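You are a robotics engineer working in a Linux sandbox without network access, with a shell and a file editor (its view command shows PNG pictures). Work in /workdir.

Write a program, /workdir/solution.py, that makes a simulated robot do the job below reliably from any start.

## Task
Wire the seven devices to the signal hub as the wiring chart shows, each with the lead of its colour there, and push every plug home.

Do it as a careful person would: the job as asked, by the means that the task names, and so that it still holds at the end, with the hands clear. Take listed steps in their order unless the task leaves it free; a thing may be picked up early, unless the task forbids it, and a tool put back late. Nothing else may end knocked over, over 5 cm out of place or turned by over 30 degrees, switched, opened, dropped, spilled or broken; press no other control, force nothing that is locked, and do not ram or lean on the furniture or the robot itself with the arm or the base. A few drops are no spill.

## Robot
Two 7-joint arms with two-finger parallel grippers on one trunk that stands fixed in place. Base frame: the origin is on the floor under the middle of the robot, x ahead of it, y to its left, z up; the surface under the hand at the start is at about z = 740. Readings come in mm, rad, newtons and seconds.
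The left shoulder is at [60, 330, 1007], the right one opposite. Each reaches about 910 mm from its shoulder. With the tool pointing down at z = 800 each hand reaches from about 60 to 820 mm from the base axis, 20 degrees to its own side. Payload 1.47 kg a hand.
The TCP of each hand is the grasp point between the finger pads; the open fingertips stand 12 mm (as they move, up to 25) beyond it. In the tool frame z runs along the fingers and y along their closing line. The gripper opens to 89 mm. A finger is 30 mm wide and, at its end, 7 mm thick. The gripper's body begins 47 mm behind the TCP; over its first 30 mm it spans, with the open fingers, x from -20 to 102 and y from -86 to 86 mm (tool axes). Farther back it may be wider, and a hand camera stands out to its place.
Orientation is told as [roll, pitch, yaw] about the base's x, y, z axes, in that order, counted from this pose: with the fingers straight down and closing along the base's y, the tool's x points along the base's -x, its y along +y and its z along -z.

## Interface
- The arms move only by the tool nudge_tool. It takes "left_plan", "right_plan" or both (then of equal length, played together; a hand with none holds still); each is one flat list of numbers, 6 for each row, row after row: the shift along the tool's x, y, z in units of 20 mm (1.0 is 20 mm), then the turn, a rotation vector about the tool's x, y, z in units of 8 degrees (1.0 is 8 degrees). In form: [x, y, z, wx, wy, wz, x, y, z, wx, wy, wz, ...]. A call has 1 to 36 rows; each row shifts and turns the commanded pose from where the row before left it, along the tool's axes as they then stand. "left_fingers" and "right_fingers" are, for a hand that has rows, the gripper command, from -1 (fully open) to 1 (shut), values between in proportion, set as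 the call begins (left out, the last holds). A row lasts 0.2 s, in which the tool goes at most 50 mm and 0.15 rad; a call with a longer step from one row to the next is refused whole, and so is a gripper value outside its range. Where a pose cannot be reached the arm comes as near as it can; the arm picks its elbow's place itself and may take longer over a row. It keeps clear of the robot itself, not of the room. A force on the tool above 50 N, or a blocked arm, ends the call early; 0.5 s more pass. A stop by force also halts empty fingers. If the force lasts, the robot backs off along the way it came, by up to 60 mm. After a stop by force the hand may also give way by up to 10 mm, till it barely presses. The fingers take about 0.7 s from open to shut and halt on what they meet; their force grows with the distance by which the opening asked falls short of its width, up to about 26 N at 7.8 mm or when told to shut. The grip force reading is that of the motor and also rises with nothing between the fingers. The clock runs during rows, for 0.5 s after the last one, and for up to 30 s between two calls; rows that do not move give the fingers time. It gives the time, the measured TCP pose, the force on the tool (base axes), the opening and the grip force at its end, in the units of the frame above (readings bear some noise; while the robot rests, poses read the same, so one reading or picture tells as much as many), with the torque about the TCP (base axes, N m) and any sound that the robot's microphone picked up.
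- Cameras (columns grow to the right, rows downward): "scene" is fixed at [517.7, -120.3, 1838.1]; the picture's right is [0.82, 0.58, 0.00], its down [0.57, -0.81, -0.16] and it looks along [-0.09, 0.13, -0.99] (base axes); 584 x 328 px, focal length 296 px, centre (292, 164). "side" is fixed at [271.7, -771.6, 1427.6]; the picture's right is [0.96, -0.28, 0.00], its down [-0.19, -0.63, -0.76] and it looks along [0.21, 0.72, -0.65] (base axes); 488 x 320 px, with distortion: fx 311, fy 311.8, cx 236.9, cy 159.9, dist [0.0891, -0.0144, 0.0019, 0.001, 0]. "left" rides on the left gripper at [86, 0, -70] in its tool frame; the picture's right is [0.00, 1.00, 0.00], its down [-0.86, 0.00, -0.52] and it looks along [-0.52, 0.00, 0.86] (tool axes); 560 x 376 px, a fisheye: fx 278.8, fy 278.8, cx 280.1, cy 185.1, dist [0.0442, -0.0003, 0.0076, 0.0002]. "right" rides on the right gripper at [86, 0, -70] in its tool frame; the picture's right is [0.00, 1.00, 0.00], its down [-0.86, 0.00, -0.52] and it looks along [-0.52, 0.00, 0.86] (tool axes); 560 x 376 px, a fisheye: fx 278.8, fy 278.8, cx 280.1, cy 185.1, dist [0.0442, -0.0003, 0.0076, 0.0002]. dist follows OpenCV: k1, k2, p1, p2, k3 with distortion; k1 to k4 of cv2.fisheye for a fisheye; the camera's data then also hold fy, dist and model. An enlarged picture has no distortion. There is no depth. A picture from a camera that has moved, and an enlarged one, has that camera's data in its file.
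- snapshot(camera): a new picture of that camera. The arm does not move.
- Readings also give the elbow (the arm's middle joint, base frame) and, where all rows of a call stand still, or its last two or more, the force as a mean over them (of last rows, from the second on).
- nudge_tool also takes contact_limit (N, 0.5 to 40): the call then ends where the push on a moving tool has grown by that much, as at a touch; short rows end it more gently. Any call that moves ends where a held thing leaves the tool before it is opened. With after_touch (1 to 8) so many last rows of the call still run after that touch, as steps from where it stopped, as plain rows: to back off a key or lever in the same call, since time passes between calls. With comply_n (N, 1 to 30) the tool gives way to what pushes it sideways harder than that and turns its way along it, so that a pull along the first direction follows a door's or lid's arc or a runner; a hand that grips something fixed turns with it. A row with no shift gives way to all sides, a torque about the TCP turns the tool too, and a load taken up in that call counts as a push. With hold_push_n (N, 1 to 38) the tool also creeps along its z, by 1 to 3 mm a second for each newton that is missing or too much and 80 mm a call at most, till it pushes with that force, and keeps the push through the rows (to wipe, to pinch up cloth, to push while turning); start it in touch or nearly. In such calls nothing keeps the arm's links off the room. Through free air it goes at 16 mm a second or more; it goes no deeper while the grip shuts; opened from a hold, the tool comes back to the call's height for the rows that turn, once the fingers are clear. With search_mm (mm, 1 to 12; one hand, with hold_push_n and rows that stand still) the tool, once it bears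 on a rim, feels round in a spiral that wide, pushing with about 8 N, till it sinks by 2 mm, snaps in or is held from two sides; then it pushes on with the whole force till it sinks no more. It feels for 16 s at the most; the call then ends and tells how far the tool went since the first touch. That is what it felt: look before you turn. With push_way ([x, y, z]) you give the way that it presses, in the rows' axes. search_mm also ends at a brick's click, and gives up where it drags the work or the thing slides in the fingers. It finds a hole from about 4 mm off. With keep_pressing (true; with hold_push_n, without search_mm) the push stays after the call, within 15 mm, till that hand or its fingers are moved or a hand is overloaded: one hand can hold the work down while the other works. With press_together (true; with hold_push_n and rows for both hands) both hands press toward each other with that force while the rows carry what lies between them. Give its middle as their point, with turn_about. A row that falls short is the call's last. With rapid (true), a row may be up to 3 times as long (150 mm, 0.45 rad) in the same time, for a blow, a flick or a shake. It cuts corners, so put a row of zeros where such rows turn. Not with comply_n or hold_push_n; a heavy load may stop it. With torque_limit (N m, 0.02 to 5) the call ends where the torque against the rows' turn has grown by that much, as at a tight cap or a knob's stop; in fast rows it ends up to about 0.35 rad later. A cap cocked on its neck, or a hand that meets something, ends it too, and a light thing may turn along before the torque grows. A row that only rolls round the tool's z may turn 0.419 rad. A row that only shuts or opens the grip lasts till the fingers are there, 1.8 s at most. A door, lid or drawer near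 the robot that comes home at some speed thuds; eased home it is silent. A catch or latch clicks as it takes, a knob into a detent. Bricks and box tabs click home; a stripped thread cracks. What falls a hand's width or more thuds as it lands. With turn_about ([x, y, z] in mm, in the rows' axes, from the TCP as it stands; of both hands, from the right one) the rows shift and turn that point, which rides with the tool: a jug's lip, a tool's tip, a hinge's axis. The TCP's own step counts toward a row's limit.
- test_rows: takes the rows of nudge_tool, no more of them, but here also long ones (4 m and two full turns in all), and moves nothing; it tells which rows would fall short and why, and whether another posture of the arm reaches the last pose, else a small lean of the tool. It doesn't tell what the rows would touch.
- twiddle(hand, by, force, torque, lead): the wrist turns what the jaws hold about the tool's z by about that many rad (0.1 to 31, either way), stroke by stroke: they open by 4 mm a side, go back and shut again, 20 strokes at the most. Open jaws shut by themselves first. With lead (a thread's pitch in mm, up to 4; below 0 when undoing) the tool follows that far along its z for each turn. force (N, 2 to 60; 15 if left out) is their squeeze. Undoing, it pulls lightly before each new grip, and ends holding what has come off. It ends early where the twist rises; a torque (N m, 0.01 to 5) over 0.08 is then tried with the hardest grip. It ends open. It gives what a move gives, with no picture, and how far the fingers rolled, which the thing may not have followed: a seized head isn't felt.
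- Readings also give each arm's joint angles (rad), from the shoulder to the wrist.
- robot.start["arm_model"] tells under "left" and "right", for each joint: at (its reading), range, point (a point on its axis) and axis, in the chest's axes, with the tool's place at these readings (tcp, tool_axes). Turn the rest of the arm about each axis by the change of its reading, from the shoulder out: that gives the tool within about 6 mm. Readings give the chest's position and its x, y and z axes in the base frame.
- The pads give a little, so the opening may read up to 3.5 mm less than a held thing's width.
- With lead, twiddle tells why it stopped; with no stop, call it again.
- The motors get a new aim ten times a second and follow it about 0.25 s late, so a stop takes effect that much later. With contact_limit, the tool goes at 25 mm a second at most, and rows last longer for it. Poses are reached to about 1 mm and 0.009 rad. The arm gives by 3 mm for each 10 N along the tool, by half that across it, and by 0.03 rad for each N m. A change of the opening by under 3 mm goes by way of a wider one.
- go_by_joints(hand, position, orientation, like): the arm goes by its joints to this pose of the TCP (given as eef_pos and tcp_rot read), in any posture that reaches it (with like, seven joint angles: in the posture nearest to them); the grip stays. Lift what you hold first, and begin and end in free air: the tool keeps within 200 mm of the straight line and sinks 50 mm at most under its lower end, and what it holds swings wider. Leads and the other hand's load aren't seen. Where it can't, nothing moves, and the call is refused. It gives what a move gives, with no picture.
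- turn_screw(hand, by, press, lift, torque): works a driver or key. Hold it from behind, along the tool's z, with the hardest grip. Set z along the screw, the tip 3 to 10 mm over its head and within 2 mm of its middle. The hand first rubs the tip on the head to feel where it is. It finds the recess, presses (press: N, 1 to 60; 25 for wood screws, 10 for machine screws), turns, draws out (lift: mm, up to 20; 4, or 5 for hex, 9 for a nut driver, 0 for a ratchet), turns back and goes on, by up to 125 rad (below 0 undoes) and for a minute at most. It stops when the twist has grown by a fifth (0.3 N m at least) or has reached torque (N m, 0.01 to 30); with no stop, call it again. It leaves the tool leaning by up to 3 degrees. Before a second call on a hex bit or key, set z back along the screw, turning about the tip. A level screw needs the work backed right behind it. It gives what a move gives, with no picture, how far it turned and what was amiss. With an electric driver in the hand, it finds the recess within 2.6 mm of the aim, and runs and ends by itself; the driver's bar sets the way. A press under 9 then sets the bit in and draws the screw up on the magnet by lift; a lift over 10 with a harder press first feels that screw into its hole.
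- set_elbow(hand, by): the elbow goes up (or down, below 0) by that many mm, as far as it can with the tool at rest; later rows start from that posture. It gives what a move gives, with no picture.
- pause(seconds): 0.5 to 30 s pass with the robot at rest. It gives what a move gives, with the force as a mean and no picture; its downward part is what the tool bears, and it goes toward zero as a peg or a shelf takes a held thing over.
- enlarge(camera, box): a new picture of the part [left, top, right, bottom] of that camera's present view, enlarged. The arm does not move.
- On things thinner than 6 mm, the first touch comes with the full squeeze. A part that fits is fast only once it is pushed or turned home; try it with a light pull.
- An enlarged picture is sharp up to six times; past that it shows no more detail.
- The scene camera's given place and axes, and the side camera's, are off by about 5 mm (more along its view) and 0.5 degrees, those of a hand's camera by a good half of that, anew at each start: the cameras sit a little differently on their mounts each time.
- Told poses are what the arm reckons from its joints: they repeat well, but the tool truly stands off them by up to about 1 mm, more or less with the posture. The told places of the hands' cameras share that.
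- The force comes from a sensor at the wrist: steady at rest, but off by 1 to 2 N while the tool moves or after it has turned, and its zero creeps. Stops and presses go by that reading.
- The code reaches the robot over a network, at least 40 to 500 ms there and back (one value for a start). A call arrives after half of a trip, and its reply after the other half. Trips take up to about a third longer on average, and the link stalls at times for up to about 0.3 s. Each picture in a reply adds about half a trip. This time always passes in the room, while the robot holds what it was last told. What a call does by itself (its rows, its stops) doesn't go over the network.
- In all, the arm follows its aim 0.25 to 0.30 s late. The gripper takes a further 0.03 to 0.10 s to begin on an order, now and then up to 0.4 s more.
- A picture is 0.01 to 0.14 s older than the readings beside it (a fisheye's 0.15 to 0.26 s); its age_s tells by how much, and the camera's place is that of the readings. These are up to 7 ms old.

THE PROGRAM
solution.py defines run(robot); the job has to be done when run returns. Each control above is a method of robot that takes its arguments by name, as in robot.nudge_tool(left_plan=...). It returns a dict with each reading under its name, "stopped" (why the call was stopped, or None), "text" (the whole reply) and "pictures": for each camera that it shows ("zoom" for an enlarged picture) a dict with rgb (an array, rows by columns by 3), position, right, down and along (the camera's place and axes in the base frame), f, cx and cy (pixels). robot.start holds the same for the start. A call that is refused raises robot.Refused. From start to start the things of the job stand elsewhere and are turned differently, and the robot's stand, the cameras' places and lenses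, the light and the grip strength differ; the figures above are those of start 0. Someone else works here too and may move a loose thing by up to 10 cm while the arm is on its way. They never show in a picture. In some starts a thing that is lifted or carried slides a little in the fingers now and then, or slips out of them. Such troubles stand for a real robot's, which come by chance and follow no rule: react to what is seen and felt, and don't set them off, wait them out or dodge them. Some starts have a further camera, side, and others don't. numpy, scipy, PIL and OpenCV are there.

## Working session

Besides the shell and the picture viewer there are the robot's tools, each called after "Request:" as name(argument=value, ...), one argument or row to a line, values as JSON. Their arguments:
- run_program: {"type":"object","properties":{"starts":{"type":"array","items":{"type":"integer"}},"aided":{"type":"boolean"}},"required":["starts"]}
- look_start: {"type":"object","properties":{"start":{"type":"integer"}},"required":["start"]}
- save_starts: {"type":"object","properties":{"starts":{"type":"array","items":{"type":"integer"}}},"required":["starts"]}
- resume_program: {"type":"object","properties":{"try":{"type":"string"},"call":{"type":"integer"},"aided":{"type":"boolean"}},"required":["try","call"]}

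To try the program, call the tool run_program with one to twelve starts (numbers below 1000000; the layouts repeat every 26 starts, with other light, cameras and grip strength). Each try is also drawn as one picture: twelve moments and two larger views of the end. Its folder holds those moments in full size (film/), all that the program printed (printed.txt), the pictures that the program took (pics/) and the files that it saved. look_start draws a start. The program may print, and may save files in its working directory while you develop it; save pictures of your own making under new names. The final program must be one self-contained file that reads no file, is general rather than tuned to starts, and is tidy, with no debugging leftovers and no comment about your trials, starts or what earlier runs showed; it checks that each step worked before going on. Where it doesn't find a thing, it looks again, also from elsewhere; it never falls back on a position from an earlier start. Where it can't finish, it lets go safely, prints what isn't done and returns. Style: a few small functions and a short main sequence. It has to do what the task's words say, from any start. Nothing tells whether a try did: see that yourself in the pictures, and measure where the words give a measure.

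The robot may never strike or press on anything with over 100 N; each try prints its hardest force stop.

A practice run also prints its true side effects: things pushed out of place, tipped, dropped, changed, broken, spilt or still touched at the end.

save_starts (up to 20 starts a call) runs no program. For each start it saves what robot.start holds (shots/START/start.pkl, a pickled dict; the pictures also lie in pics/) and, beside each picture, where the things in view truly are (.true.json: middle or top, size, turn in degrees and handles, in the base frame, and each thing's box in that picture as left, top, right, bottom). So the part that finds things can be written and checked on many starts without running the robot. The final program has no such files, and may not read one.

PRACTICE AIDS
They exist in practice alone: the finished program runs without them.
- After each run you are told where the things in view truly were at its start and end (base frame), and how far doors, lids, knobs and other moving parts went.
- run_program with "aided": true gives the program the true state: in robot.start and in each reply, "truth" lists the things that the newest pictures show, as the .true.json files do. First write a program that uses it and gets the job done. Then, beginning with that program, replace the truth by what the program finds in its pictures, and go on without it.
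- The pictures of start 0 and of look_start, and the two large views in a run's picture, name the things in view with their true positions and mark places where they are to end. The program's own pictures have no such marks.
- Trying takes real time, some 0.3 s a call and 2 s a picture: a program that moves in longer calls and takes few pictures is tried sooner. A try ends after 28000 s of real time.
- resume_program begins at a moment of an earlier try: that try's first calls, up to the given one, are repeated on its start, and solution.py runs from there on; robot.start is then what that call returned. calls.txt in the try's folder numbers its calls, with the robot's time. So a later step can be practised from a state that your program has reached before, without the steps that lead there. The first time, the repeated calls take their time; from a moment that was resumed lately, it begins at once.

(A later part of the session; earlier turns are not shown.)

View /workdir/view/sc0.png

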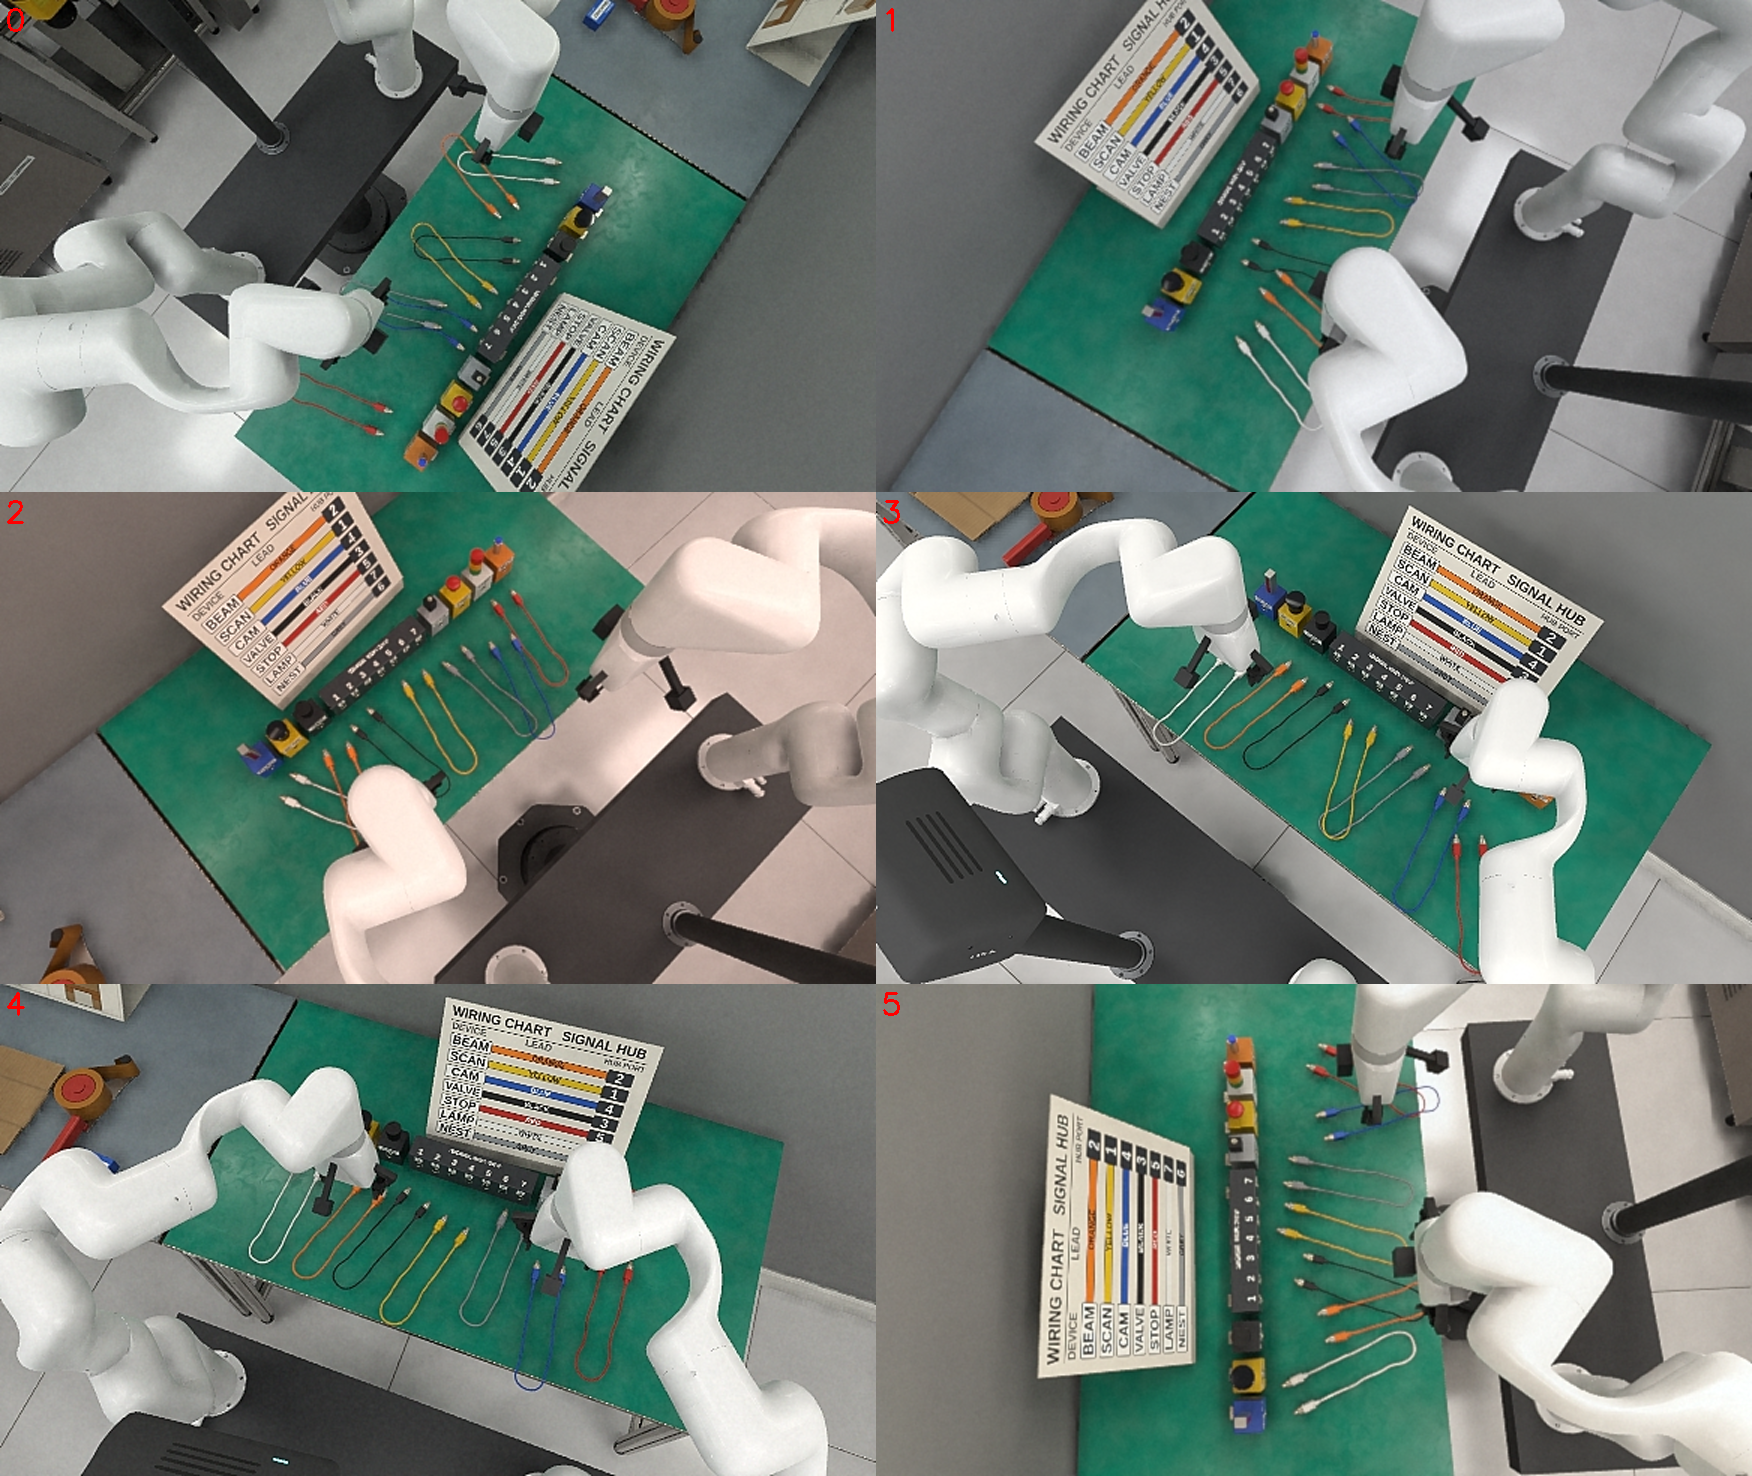

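View /workdir/view/s0_left.png

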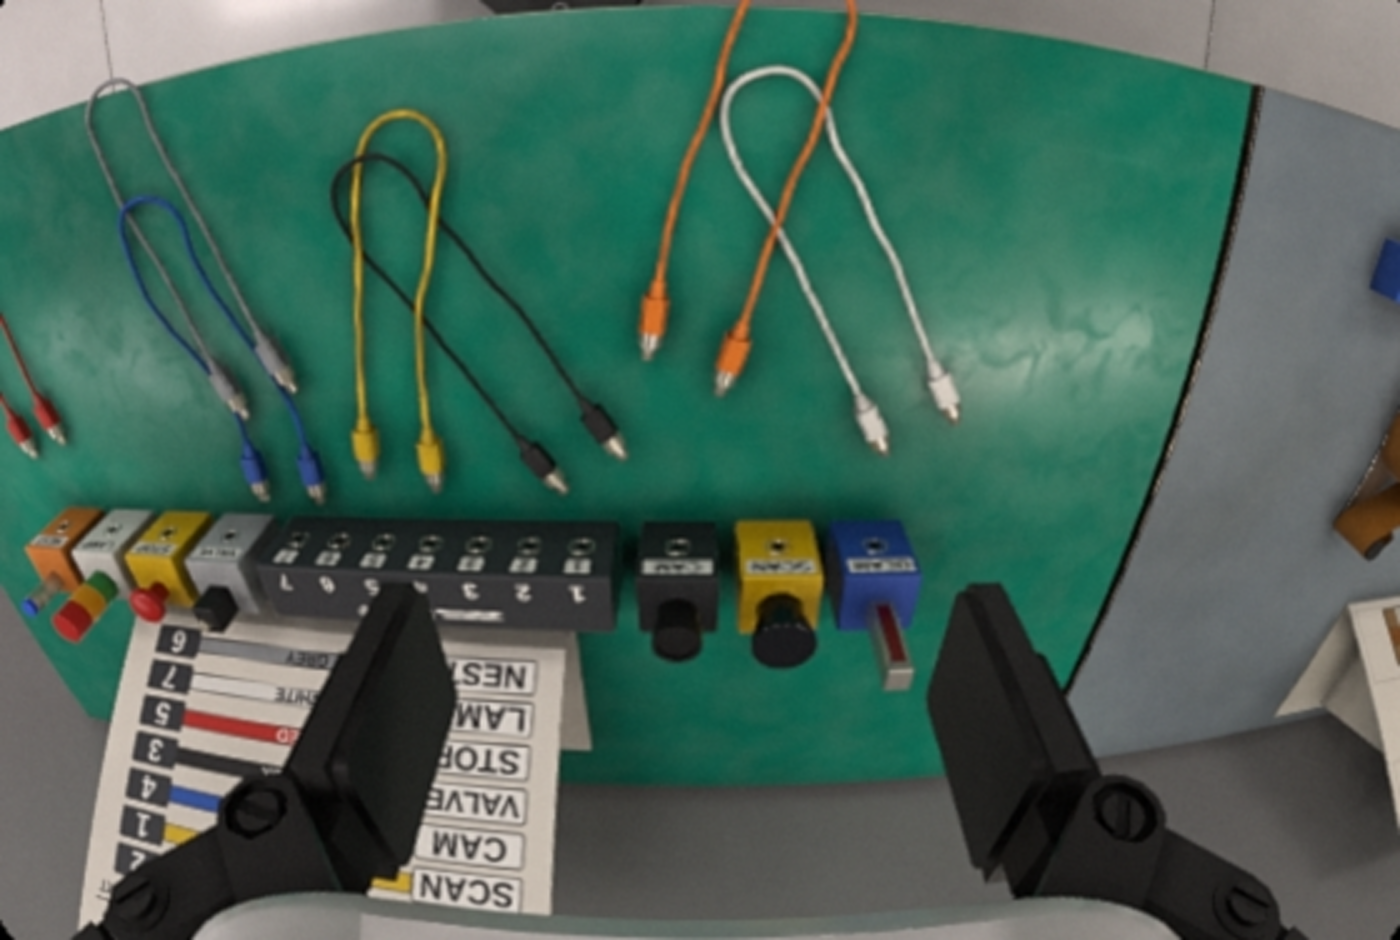

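```bash
cd /workdir; cat > util.py <<'EOF'
import pickle, numpy as np, cv2, json
def load(s): return pickle.load(open(f'/workdir/shots/{s}/start.pkl','rb'))
def project(p, P):
    P=np.asarray(P,float)
    d=P-np.asarray(p['position']); x=d@np.asarray(p['right']); y=d@np.asarray(p['down']); z=d@np.asarray(p['along'])
    m=p.get('model')
    if m=='fisheye':
        r=np.hypot(x,y)+1e-9; th=np.arctan2(r,z); k=p['dist']; t2=th*th
        td=th*(1+t2*(k[0]+t2*(k[1]+t2*(k[2]+t2*k[3])))); u=x/r*td; v=y/r*td
    else:
        u=x/z; v=y/z
        if m=='radial':
            k1,k2,p1,p2,k3=p['dist']; r2=u*u+v*v; g=1+r2*(k1+r2*(k2+r2*k3))
            u,v=u*g+2*p1*u*v+p2*(r2+2*u*u), v*g+p1*(r2+2*v*v)+2*p2*u*v
    return np.stack([p['f']*u+p['cx'], p.get('fy',p['f'])*v+p['cy']],-1)
def ortho(p,z=745,x0=850,x1=200,y0=600,y1=-600,res=1.0):
    xs=np.arange(x0,x1,-res); ys=np.arange(y0,y1,-res)
    P=np.stack(np.broadcast_arrays(xs[:,None],ys[None,:],z),-1)
    uv=project(p,P).astype(np.float32)
    return cv2.remap(p['rgb'],uv[...,0],uv[...,1],cv2.INTER_CUBIC)
def save(n,rgb): cv2.imwrite(n,np.ascontiguousarray(rgb[...,::-1]))
EOF
python3 -c "
from util import *
for k in range(0,26,9):
    ims=[]
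    for s in range(k,min(k+9,26)):
        d=load(s)
        i=ortho(d['pictures']['scene'],x0=1000,x1=150,res=2).copy()
        cv2.putText(i,str(s),(5,30),0,1,(255,0,0),2); ims.append(i)
        print(s,d['left_eef_pos'],d['right_eef_pos'],d['left_tcp_rot'],d['chest position'],d['left_joint angles'],d['right_joint angles'])
    while len(ims)<9: ims.append(ims[0]*0)
    save(f'view/or{k}.png',np.vstack([np.hstack(ims[j:j+3]) for j in (0,3,6)]))
"
```

```text
0 [417.2, 200.4, 1087.0] [415.2, -203.4, 1060.9] [0.0, 0.0, 0.002] [-0.0, -0.0, 1007.2] [0.658, -0.344, -0.253, 2.03, -0.086, 1.445, -2.71] [1.4, -0.564, -0.81, 2.1, -0.401, 1.461, -2.423]
1 [375.1, 113.3, 1094.6] [419.7, -194.8, 1085.8] [0.0, 0.0, 0.0] [-0.0, -0.0, 1007.1] [0.894, -0.332, -0.237, 2.0, -0.079, 1.464, -2.464] [1.62, -0.639, -0.902, 1.993, -0.487, 1.578, -2.32]
2 [434.6, 275.1, 1025.3] [378.5, -100.8, 1096.6] [0.0, 0.0, 0.0] [-0.2, 0.1, 1007.0] [0.976, -0.459, -0.691, 2.203, -0.297, 1.314, -2.726] [0.803, -0.291, -0.15, 1.965, -0.044, 1.463, -2.477]
3 [377.0, 104.6, 1109.6] [512.2, -306.4, 1006.0] [0.0, -0.001, 0.0] [0.1, -0.1, 1007.1] [0.892, -0.302, -0.223, 1.932, -0.066, 1.503, -2.461] [1.651, -0.609, -1.309, 1.979, -0.597, 1.379, -2.618]
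4 [433.7, 161.9, 1026.7] [413.7, -207.0, 1075.5] [0.0, 0.0, 0.002] [0.2, -0.1, 1007.0] [0.691, -0.239, -0.243, 2.112, -0.059, 1.262, -2.667] [1.389, -0.565, -0.791, 2.065, -0.393, 1.503, -2.431]
5 [374.0, 114.6, 1075.2] [423.2, -187.3, 1006.3] [0.0, 0.0, 0.0] [-0.0, -0.1, 1007.0] [1.059, -0.361, -0.375, 2.063, -0.131, 1.417, -2.416] [1.419, -0.494, -0.881, 2.208, -0.391, 1.285, -2.424]
6 [415.7, 203.1, 1090.3] [429.0, -172.2, 1040.5] [0.0, 0.0, 0.002] [0.0, -0.2, 1006.9] [0.656, -0.351, -0.255, 2.026, -0.087, 1.457, -2.714] [1.436, -0.438, -0.859, 2.089, -0.335, 1.361, -2.442]
7 [486.3, 278.5, 1009.2] [434.5, -160.1, 1052.2] [0.0, -0.002, 0.002] [0.1, 0.0, 1006.9] [1.353, -0.384, -1.08, 2.077, -0.353, 1.269, -2.726] [1.494, -0.407, -0.89, 2.028, -0.319, 1.386, -2.435]
8 [455.8, 81.3, 1043.7] [404.2, -225.9, 1103.5] [0.0, 0.0, 0.0] [-0.0, 0.0, 1007.1] [0.426, -0.042, 0.133, 1.868, 0.005, 1.314, -2.585] [1.546, -0.724, -0.824, 2.002, -0.51, 1.667, -2.328]
9 [491.6, 86.7, 1085.4] [483.2, -291.4, 1021.5] [0.0, 0.002, 0.005] [-0.0, -0.1, 1007.1] [0.269, 0.065, 0.255, 1.627, -0.016, 1.454, -2.611] [1.56, -0.651, -1.157, 2.039, -0.595, 1.431, -2.55]
10 [446.2, 225.8, 1044.1] [364.9, -142.2, 1083.7] [0.0, 0.0, 0.0] [-0.1, 0.2, 1007.0] [1.236, -0.417, -0.81, 2.086, -0.305, 1.361, -2.606] [1.04, -0.445, -0.379, 2.1, -0.161, 1.459, -2.431]
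11 [423.1, 187.1, 1018.7] [376.4, -107.6, 1104.4] [0.0, 0.0, -0.001] [-0.0, 0.1, 1007.0] [1.148, -0.387, -0.665, 2.187, -0.246, 1.274, -2.548] [0.925, -0.314, -0.257, 1.957, -0.079, 1.491, -2.454]
12 [384.2, 73.7, 1075.0] [373.3, -334.2, 1113.5] [0.0, 0.0, 0.0] [0.0, -0.1, 1007.0] [0.696, -0.222, -0.024, 1.965, -0.005, 1.398, -2.468] [1.649, -1.183, -0.724, 2.026, -0.761, 2.046, -2.227]
13 [367.6, 135.9, 1099.8] [437.7, -151.0, 1056.9] [0.0, 0.0, 0.002] [0.1, 0.1, 1006.9] [1.065, -0.419, -0.387, 2.033, -0.155, 1.499, -2.423] [1.508, -0.37, -0.899, 1.997, -0.293, 1.389, -2.443]
14 [451.6, 99.9, 1038.2] [397.7, -236.3, 1081.2] [0.0, 0.0, 0.0] [-0.1, -0.1, 1007.0] [0.527, -0.084, 0.003, 1.929, 0.0, 1.297, -2.611] [1.122, -0.571, -0.625, 2.117, -0.323, 1.506, -2.545]
15 [462.3, 24.7, 1068.9] [426.4, -307.4, 1061.9] [0.0, -0.002, 0.002] [-0.1, -0.1, 1007.1] [0.464, 0.091, 0.197, 1.642, -0.019, 1.41, -2.477] [1.065, -0.578, -0.761, 2.124, -0.387, 1.466, -2.707]
16 [396.5, 238.7, 1069.7] [365.3, -141.0, 1113.7] [0.0, 0.0, 0.0] [0.2, -0.1, 1006.8] [0.623, -0.463, -0.281, 2.169, -0.126, 1.421, -2.751] [1.016, -0.421, -0.351, 2.002, -0.141, 1.538, -2.443]
17 [438.6, 149.5, 1062.6] [358.6, -157.2, 1102.7] [0.0, -0.002, 0.0] [0.1, 0.0, 1007.1] [0.703, -0.211, -0.23, 1.984, -0.049, 1.361, -2.653] [1.127, -0.504, -0.442, 2.072, -0.209, 1.534, -2.398]
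18 [368.9, 131.6, 1078.0] [372.7, -118.5, 1112.6] [0.0, 0.0, 0.0] [-0.1, 0.1, 1006.8] [1.11, -0.421, -0.428, 2.091, -0.173, 1.44, -2.403] [0.946, -0.346, -0.281, 1.955, -0.094, 1.518, -2.456]
19 [467.0, 227.1, 1046.2] [372.8, -120.5, 1083.2] [0.003, 0.0, 0.004] [0.0, 0.0, 1006.9] [1.241, -0.326, -0.857, 2.019, -0.255, 1.349, -2.67] [1.063, -0.377, -0.382, 2.053, -0.14, 1.443, -2.417]
20 [354.5, 166.6, 1095.6] [409.4, -215.6, 1039.3] [-0.002, -0.002, 0.002] [-0.1, 0.2, 1007.1] [0.922, -0.503, -0.307, 2.119, -0.147, 1.506, -2.48] [1.374, -0.618, -0.815, 2.187, -0.436, 1.421, -2.409]
21 [435.9, 155.6, 1057.5] [396.3, -238.4, 1049.4] [0.0, 0.0, 0.0] [-0.0, 0.0, 1007.0] [0.7, -0.227, -0.236, 2.012, -0.054, 1.351, -2.66] [1.319, -0.695, -0.768, 2.206, -0.464, 1.485, -2.419]
22 [452.2, 101.0, 1030.9] [528.1, -340.9, 1022.7] [0.0, 0.0, 0.004] [0.1, -0.1, 1007.1] [0.525, -0.084, 0.003, 1.95, 0.0, 1.276, -2.611] [1.702, -0.702, -1.337, 1.873, -0.681, 1.485, -2.639]
23 [446.3, 123.2, 1004.8] [401.9, -229.4, 1045.6] [0.0, 0.0, 0.002] [-0.2, 0.0, 1006.9] [0.682, -0.129, -0.182, 2.07, -0.024, 1.199, -2.628] [1.122, -0.555, -0.651, 2.208, -0.33, 1.401, -2.538]
24 [429.6, 173.4, 1013.3] [467.9, -173.5, 1010.3] [0.0, 0.0, 0.002] [0.2, -0.0, 1006.9] [0.682, -0.264, -0.253, 2.171, -0.068, 1.227, -2.681] [1.796, -0.508, -1.204, 2.039, -0.485, 1.328, -2.379]
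25 [380.0, 96.4, 1081.1] [427.3, -257.6, 1101.8] [0.003, 0.0, 0.0] [0.2, 0.0, 1007.0] [0.843, -0.283, -0.178, 1.998, -0.052, 1.422, -2.464] [1.489, -0.693, -0.874, 1.969, -0.515, 1.649, -2.442]
```

View /workdir/view/or9.png

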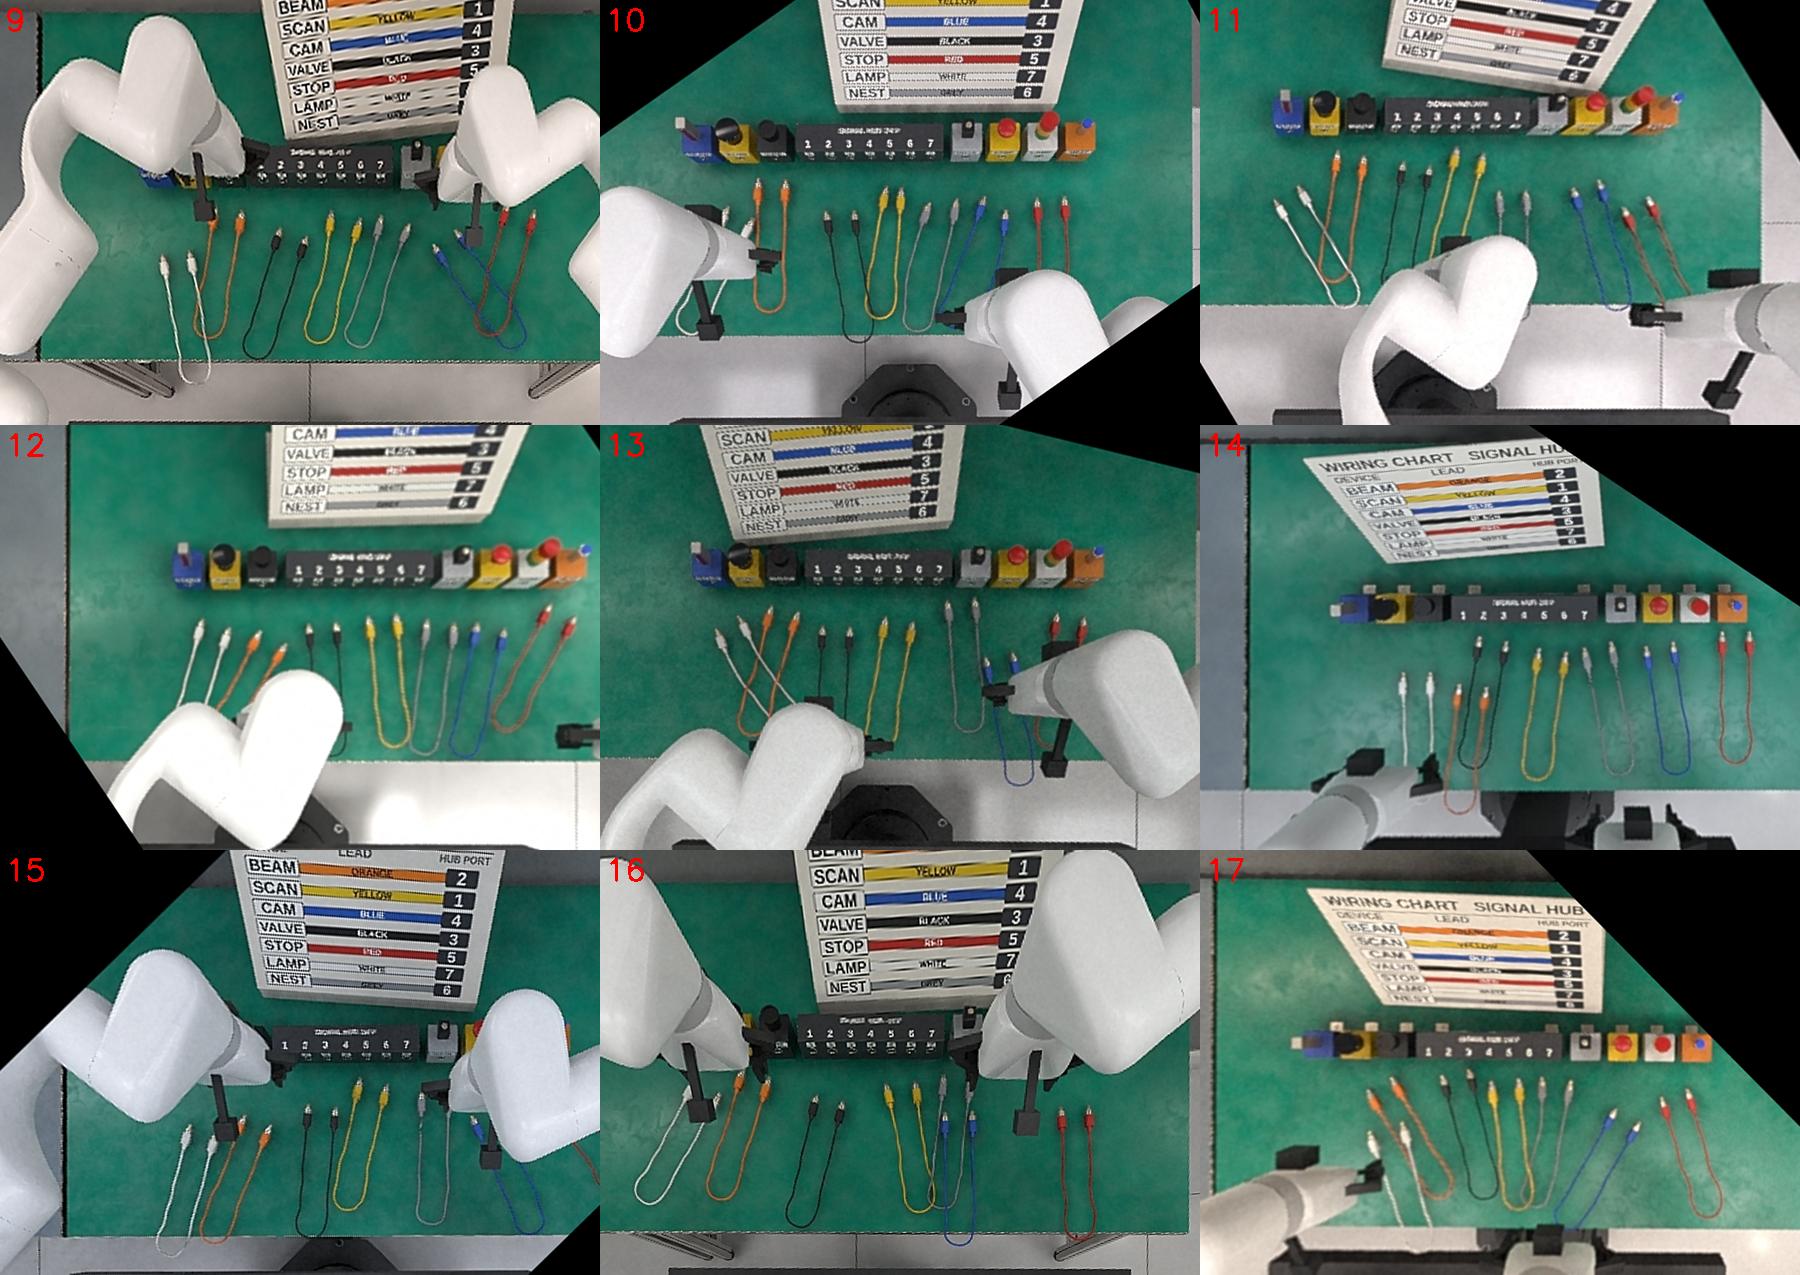

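View /workdir/view/or18.png

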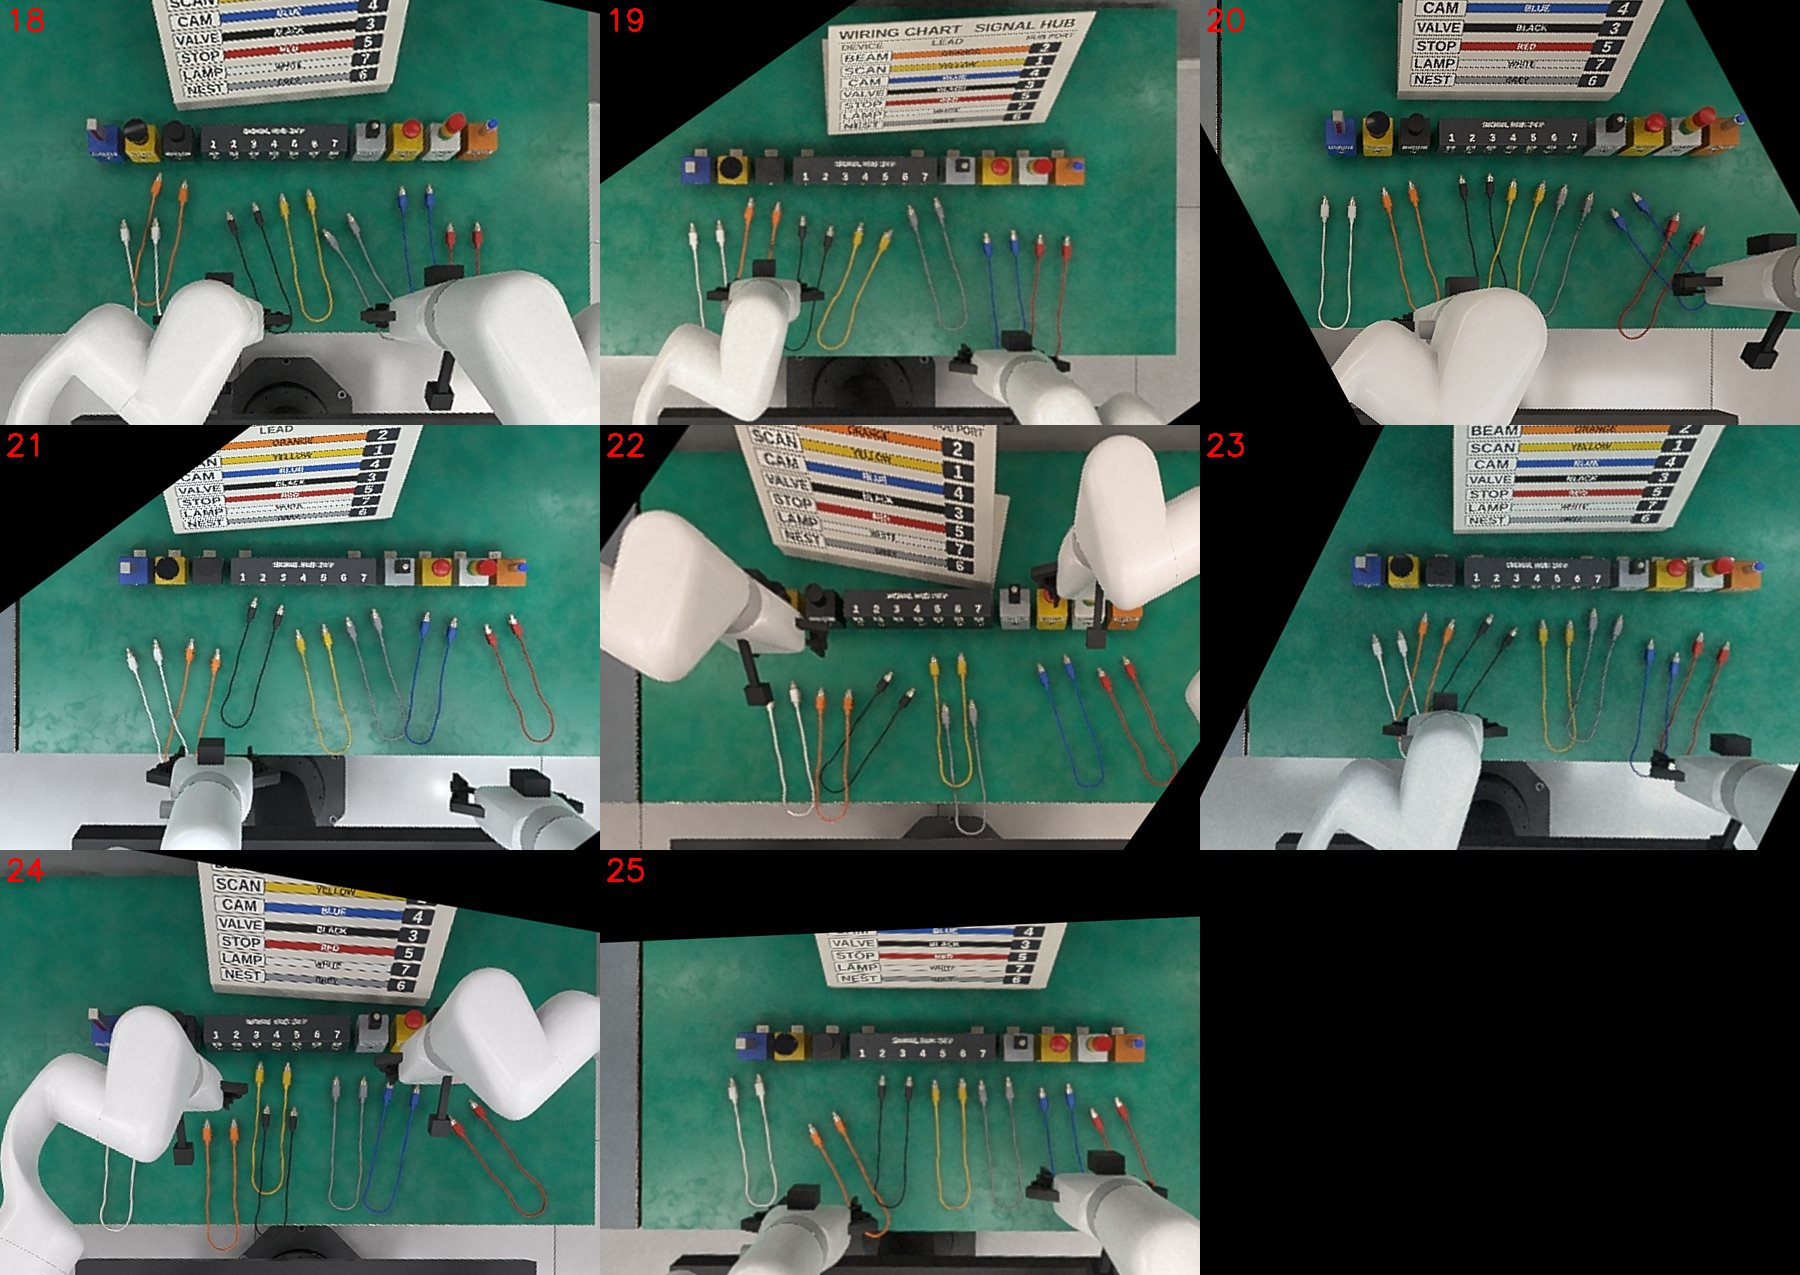

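```bash
cd /workdir; cat > base.py <<'EOF'
import numpy as np, cv2, time, pickle
from scipy.spatial.transform import Rotation as Rot
R0=np.diag([-1.,1,-1])
def rot(roll=0,pitch=0,yaw=0): return Rot.from_euler('xyz',[roll,pitch,yaw]).as_matrix()@R0
def pose(r,h): return np.array(r[h+'_eef_pos'],float), rot(*r[h+'_tcp_rot'])
def rows(p,R,way,step=45,turn=0.14):
    out=[]
    for q,Q in way:
        q=np.asarray(q,float)
        w=Rot.from_matrix(R.T@Q).as_rotvec()
        n=max(1,int(np.ceil(max(np.linalg.norm(q-p)/step,np.linalg.norm(w)/turn))))
        d=(q-p)/n; dR=Rot.from_rotvec(w/n).as_matrix()
        for i in range(n):
            out+=list(R.T@d/20)+list(w/n/np.radians(8)); R=R@dR
        p=q
    return [float(x) for x in out]
EOF
cat base.py > solution.py; cat >> solution.py <<'EOF'
def run(robot):
    r=robot.start
    print([t['name'] for t in r.get('truth',[])])
    def call(name,**k):
        t=time.time(); r=getattr(robot,name)(**k); print('==',name,round(time.time()-t,2),list(r.get('pictures',{})),{a:b for a,b in k.items() if 'plan' not in a}); return r
    p,R=pose(r,'right')
    r=call('nudge_tool',right_plan=rows(p,R,[([560,-130,830],rot(0,-0.26,0))]))
    print(r['text']); print(r.keys())
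    z=call('enlarge',camera='right',box=[200,150,360,260]); print(z['text']); print({a:(b.shape if a=='rgb' else b) for a,b in z['pictures']['zoom'].items()})
    z=call('enlarge',camera='right',box=[100,50,460,330]); print({a:(b.shape if a=='rgb' else b) for a,b in z['pictures']['zoom'].items()})
    z=call('enlarge',camera='side',box=[180,100,400,280]); print({a:(b.shape if a=='rgb' else b) for a,b in z['pictures']['zoom'].items()})
    z=call('snapshot',camera='right'); print(z['text'])
    p,R=pose(r,'right')
    r=call('nudge_tool',right_plan=rows(p,R,[([540,-380,830],rot(0,-0.26,0))]),right_fingers=0.3)
    print(r['text'])
    z=call('enlarge',camera='right',box=[200,100,360,210])
    z=call('enlarge',camera='side',box=[200,140,420,320])
    p,R=pose(r,'right')
    z=call('test_rows',right_plan=rows(p,R,[([620,-130,790],rot(0,-0.26,0)),([620,400,790],rot(0,-0.26,0))])); print(z['text']); print(z.keys())
    z=call('pause',seconds=0.5); print(z['text'])
    z=call('go_by_joints',hand='right',position=[450,-380,900],orientation=[0,0,0]); print(z['text'])
EOF
```

```text
(no output)
```

Request:
run_program(
  starts=[0],
  aided=true,
)

```text
start 0: the program ran to its end; ended at 9 s after 11 calls; force stops 0; side effects: none; picture: runs/003_start0/film.png
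truly, at the start (base frame, mm): white lead middle [414.0, 279.0, 743.0]; white plug middle [522.0, 368.0, 747.0], turned -61.0 degrees; white plug middle [547.0, 320.0, 747.0], turned -62.0 degrees; orange lead middle [355.0, 236.0, 744.0]; orange plug middle [500.0, 222.0, 748.0], turned -107.0 degrees; orange plug middle [473.0, 173.0, 747.0], turned -100.0 degrees; black lead middle [450.0, 39.0, 744.0]; black plug middle [550.0, 137.0, 747.0], turned -59.0 degrees; black plug middle [579.0, 92.0, 747.0], turned -56.0 degrees; yellow lead middle [434.0, 6.0, 745.0]; yellow plug middle [574.0, 10.0, 747.0], turned -93.0 degrees; yellow plug middle [564.0, -41.0, 747.0], turned -98.0 degrees; grey lead middle [375.0, -174.0, 743.0]; grey plug middle [492.0, -98.0, 747.0], turned -68.0 degrees; grey plug middle [512.0, -148.0, 747.0], turned -68.0 degrees; blue lead middle [458.0, -159.0, 743.0]
truly, at the end (base frame, mm): white lead middle [414.0, 279.0, 743.0]; white plug middle [522.0, 368.0, 747.0], turned -61.0 degrees; white plug middle [547.0, 320.0, 747.0], turned -62.0 degrees; orange lead middle [355.0, 236.0, 744.0]; orange plug middle [500.0, 222.0, 748.0], turned -107.0 degrees; orange plug middle [473.0, 173.0, 747.0], turned -100.0 degrees; black lead middle [450.0, 39.0, 744.0]; black plug middle [550.0, 137.0, 747.0], turned -59.0 degrees; black plug middle [579.0, 92.0, 747.0], turned -56.0 degrees; yellow lead middle [434.0, 6.0, 745.0]; yellow plug middle [574.0, 10.0, 747.0], turned -93.0 degrees; yellow plug middle [564.0, -41.0, 747.0], turned -98.0 degrees; grey lead middle [375.0, -174.0, 743.0]; grey plug middle [492.0, -98.0, 747.0], turned -68.0 degrees; grey plug middle [512.0, -148.0, 747.0], turned -68.0 degrees; blue lead middle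 [458.0, -159.0, 743.0]
45, -2.71]
left_elbow: [27.9, 371.0, 1300.2]
right_eef_pos: [539.7, -379.8, 829.0]
right_tcp_rot: [0.002, -0.262, -0.002]
right_ft_force: [0.0, 0.3, -0.2]
right_moment: [-0.05, 0.0, 0.0]
right_opening: 30.8
right_grasp_force: 0.0
right_joint angles: [-0.916, 0.194, 0.778, 2.414, -0.278, 0.342, -3.054]
right_elbow: [146.0, -382.2, 1287.0]
right joints allow a turn about the tool's z of: [6.283, -0.524]
chest position: [-0.0, -0.0, 1007.2]
chest axes: [[1.0, 0.0, 0.0], [0.0, 1.0, 0.0], [0.0, 0.0, 1.0]]
== enlarge 1.84 ['zoom'] {'camera': 'right', 'box': [200, 100, 360, 210]}
== enlarge 0.74 ['zoom'] {'camera': 'side', 'box': [200, 140, 420, 320]}
== test_rows 0.67 [] {}
right hand would fall short: row 14, 15, 16, 17, 18 (row 14: the arm is stretched; short by 26.0 mm and 0.0 rad; no clear posture reaches the last pose from here)
dict_keys(['stopped', 'text', 'right hand would fall short', 'truth', 'pictures'])
== pause 1.35 [] {'seconds': 0.5}
t: 7.3
left_eef_pos: [417.3, 200.1, 1087.0]
left_tcp_rot: [0.0, 0.0, 0.0]
left_ft_force: [0.0, 0.1, 0.3]
left_mean force: [-0.06, 0.07, 0.29]
left_moment: [0.0, -0.01, -0.01]
left_opening: 88.9
left_grasp_force: 0.2
left_joint angles: [0.658, -0.344, -0.253, 2.03, -0.086, 1.445, -2.71]
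left_elbow: [28.0, 372.0, 1300.0]
right_eef_pos: [539.7, -379.8, 829.0]
right_tcp_rot: [0.002, -0.262, -0.002]
right_ft_force: [0.2, 0.2, 0.0]
right_mean force: [0.27, 0.3, -0.21]
right_moment: [-0.04, 0.02, 0.01]
right_opening: 30.8
right_grasp_force: 0.0
right_joint angles: [-0.916, 0.194, 0.778, 2.414, -0.278, 0.342, -3.054]
right_elbow: [146.0, -382.2, 1287.0]
chest position: [-0.0, -0.0, 1007.2]
chest axes: [[1.0, 0.0, 0.0], [0.0, 1.0, 0.0], [0.0, 0.0, 1.0]]
== go_by_joints 2.81 [] {'hand': 'right', 'position': [450, -380, 900], 'orientation': [0, 0, 0]}
t: 9.3
left_eef_pos: [417.3, 200.2, 1086.9]
left_tcp_rot: [0.0, 0.0, 0.002]
left_ft_force: [0.0, 0.0, 0.4]
left_moment: [0.0, -0.02, -0.01]
left_opening: 88.9
left_grasp_force: 0.0
left_joint angles: [0.658, -0.344, -0.253, 2.03, -0.086, 1.445, -2.71]
left_elbow: [28.0, 372.0, 1300.0]
right_eef_pos: [449.9, -379.2, 899.8]
right_tcp_rot: [0.004, 0.0, 0.002]
right_ft_force: [0.2, 0.2, 0.3]
right_moment: [-0.04, 0.03, 0.01]
right_opening: 30.8
right_grasp_force: 0.1
right_joint angles: [-1.89, 0.63, 1.871, 2.381, -0.686, 1.087, -2.731]
right_elbow: [56.9, -498.1, 1252.9]
chest position: [-0.0, -0.0, 1007.2]
chest axes: [[1.0, -0.0001, -0.0001], [0.0001, 1.0, 0.0], [0.0001, 0.0, 1.0]]
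```

```bash
cd /workdir; ls runs/003_start0 runs/003_start0/*/; cat runs/003_start0/calls.txt | cut -c1-200; head -50 runs/003_start0/printed.txt | cut -c1-600
```

```text
runs/003_start0:
calls.txt
film
film.png
pics
printed.txt
solution.py

runs/003_start0/film/:
00_0s.png
01_0s.png
02_0s.png
03_6s.png
04_6s.png
05_6s.png
06_6s.png
07_6s.png
08_6s.png
09_9s.png
10_9s.png
11_9s.png

runs/003_start0/pics/:
000_left.json
000_left.png
000_right.json
000_right.png
000_scene.json
000_scene.png
000_side.json
000_side.png
002_zoom.json
002_zoom.png
003_zoom.json
003_zoom.png
004_zoom.json
004_zoom.png
005_right.json
005_right.png
008_zoom.json
008_zoom.png
009_zoom.json
009_zoom.png
1 2.0 s nudge_tool
2 2.1 s enlarge
3 2.4 s enlarge
4 2.6 s enlarge
5 2.8 s snapshot
6 5.6 s nudge_tool
7 5.8 s enlarge
8 6.0 s enlarge
9 6.1 s test_rows
10 7.3 s pause
11 9.3 s go_by_joints
['white lead', 'white plug', 'white plug', 'orange lead', 'orange plug', 'orange plug', 'black lead', 'black plug', 'black plug', 'yellow lead', 'yellow plug', 'yellow plug', 'grey lead', 'grey plug', 'grey plug', 'blue lead']
== nudge_tool 2.74 [] {}
t: 2.0
left_eef_pos: [417.3, 200.1, 1087.0]
left_tcp_rot: [0.0, -0.002, 0.002]
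left_ft_force: [0.2, 0.1, 0.2]
left_moment: [-0.01, 0.03, 0.0]
left_opening: 88.9
left_grasp_force: 0.1
left_joint angles: [0.658, -0.344, -0.253, 2.032, -0.086, 1.445, -2.71]
left_elbow: [27.9, 372.1, 1299.9]
right_eef_pos: [560.3, -130.7, 830.3]
right_tcp_rot: [-0.003, -0.257, 0.0]
right_ft_force: [-0.1, 0.5, -0.2]
right_moment: [-0.07, -0.03, 0.0]
right_opening: 88.9
right_grasp_force: 0.1
right_joint angles: [1.155, 0.398, -0.752, 2.173, 0.34, 0.461, -2.957]
right_elbow: [152.9, -208.0, 1262.0]
right joints allow a turn about the tool's z of: [6.283, -0.524]
chest position: [-0.0, -0.0, 1007.2]
chest axes: [[1.0, 0.0, 0.0], [0.0, 1.0, 0.0], [0.0, 0.0, 1.0]]
dict_keys(['stopped', 'text', 't', 'left_eef_pos', 'left_tcp_rot', 'left_ft_force', 'left_moment', 'left_opening', 'left_grasp_force', 'left_joint angles', 'left_elbow', 'right_eef_pos', 'right_tcp_rot', 'right_ft_force', 'right_moment', 'right_opening', 'right_grasp_force', 'right_joint angles', 'right_elbow', "right joints allow a turn about the tool's z of", 'chest position', 'chest axes', 'truth', 'pictures'])
== enlarge 1.85 ['zoom'] {'camera': 'right', 'box': [200, 150, 360, 260]}
3.34 times; it has an f, cx and cy of its own
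{'position': array([ 459.7, -130.4,  875.6]), 'right': array([-0.   ,  1.   , -0.001]), 'down': array([6.957e-01, 7.000e-04, 7.183e-01]), 'along': array([ 7.183e-01, -5.000e-04, -6.957e-01]), 'f': 931.9, 'cx': 280.0, 'cy': 209.0, 'age_s': 0.189, 'rgb': (560, 560, 3)}
== enlarge 1.91 ['zoom'] {'camera': 'right', 'box': [100, 50, 460, 330]}
{'position': array([ 459.5, -130.4,  875.5]), 'right': array([-3.e-04,  1.e+00,  2.e-04]), 'down': array([ 0.695, -0.   ,  0.719]), 'along': array([ 7.19e-01,  4.00e-04, -6.95e-01]), 'f': 346.2, 'cx': 280.0, 'cy': 270.8, 'age_s': 0.188, 'rgb': (560, 560, 3)}
== enlarge 1.1 ['zoom'] {'camera': 'side', 'box': [180, 100, 400, 280]}
{'position': array([ 271.7, -771.6, 1427.6]), 'right': array([ 0.9587, -0.2845,  0.    ]), 'down': array([-0.1863, -0.6277, -0.7558]), 'along': array([ 0.215 ,  0.7246, -0.6548]), 'f': 563.4, 'cx': 151.1, 'cy': 107.7, 'age_s': 0.038, 'rgb': (321, 488, 3)}
== snapshot 1.8 ['right'] {'camera': 'right'}
taken
== nudge_tool 2.82 [] {'right_fingers': 0.3}
t: 5.6
left_eef_pos: [417.3, 200.1, 1087.0]
left_tcp_rot: [0.0, 0.0, 0.0]
left_ft_force: [-0.1, 0.1, 0.2]
left_moment: [-0.01, -0.01, 0.0]
left_opening: 88.9
left_grasp_force: 0.0
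left_joint angles: [0.658, -0.344, -0.253, 2.03, -0.086, 1.445, -2.71]
left_elbow: [27.9, 371.0, 1300.2]
right_eef_pos: [539.7, -379.8, 829.0]
right_tcp_rot: [0.002, -0.262, -0.002]
right_ft_force: [0.0, 0.3, -0.2]
right_moment: [-0.05, 0.0, 0.0]
right_opening: 30.8
right_grasp_force: 0.0
right_joint angles: [-0.916, 0.194, 0.778, 2.414, -0.278, 0.342, -3.054]
right_elbow: [146.0, -382.2, 1287.0]
```

```bash
cd /workdir; python3 -c "
import cv2,numpy as np
P='runs/003_start0/pics/'
ims=[cv2.imread(P+f) for f in ['002_zoom.png','003_zoom.png','008_zoom.png','004_zoom.png','009_zoom.png','005_right.png']]
def pad(i):
    o=np.zeros((560,560,3),np.uint8); o[:i.shape[0],:i.shape[1]]=i; return o
ims=[pad(i) for i in ims]
cv2.imwrite('view/a.png',np.vstack([np.hstack(ims[:3]),np.hstack(ims[3:])]))
"
```

```text
(no output)
```

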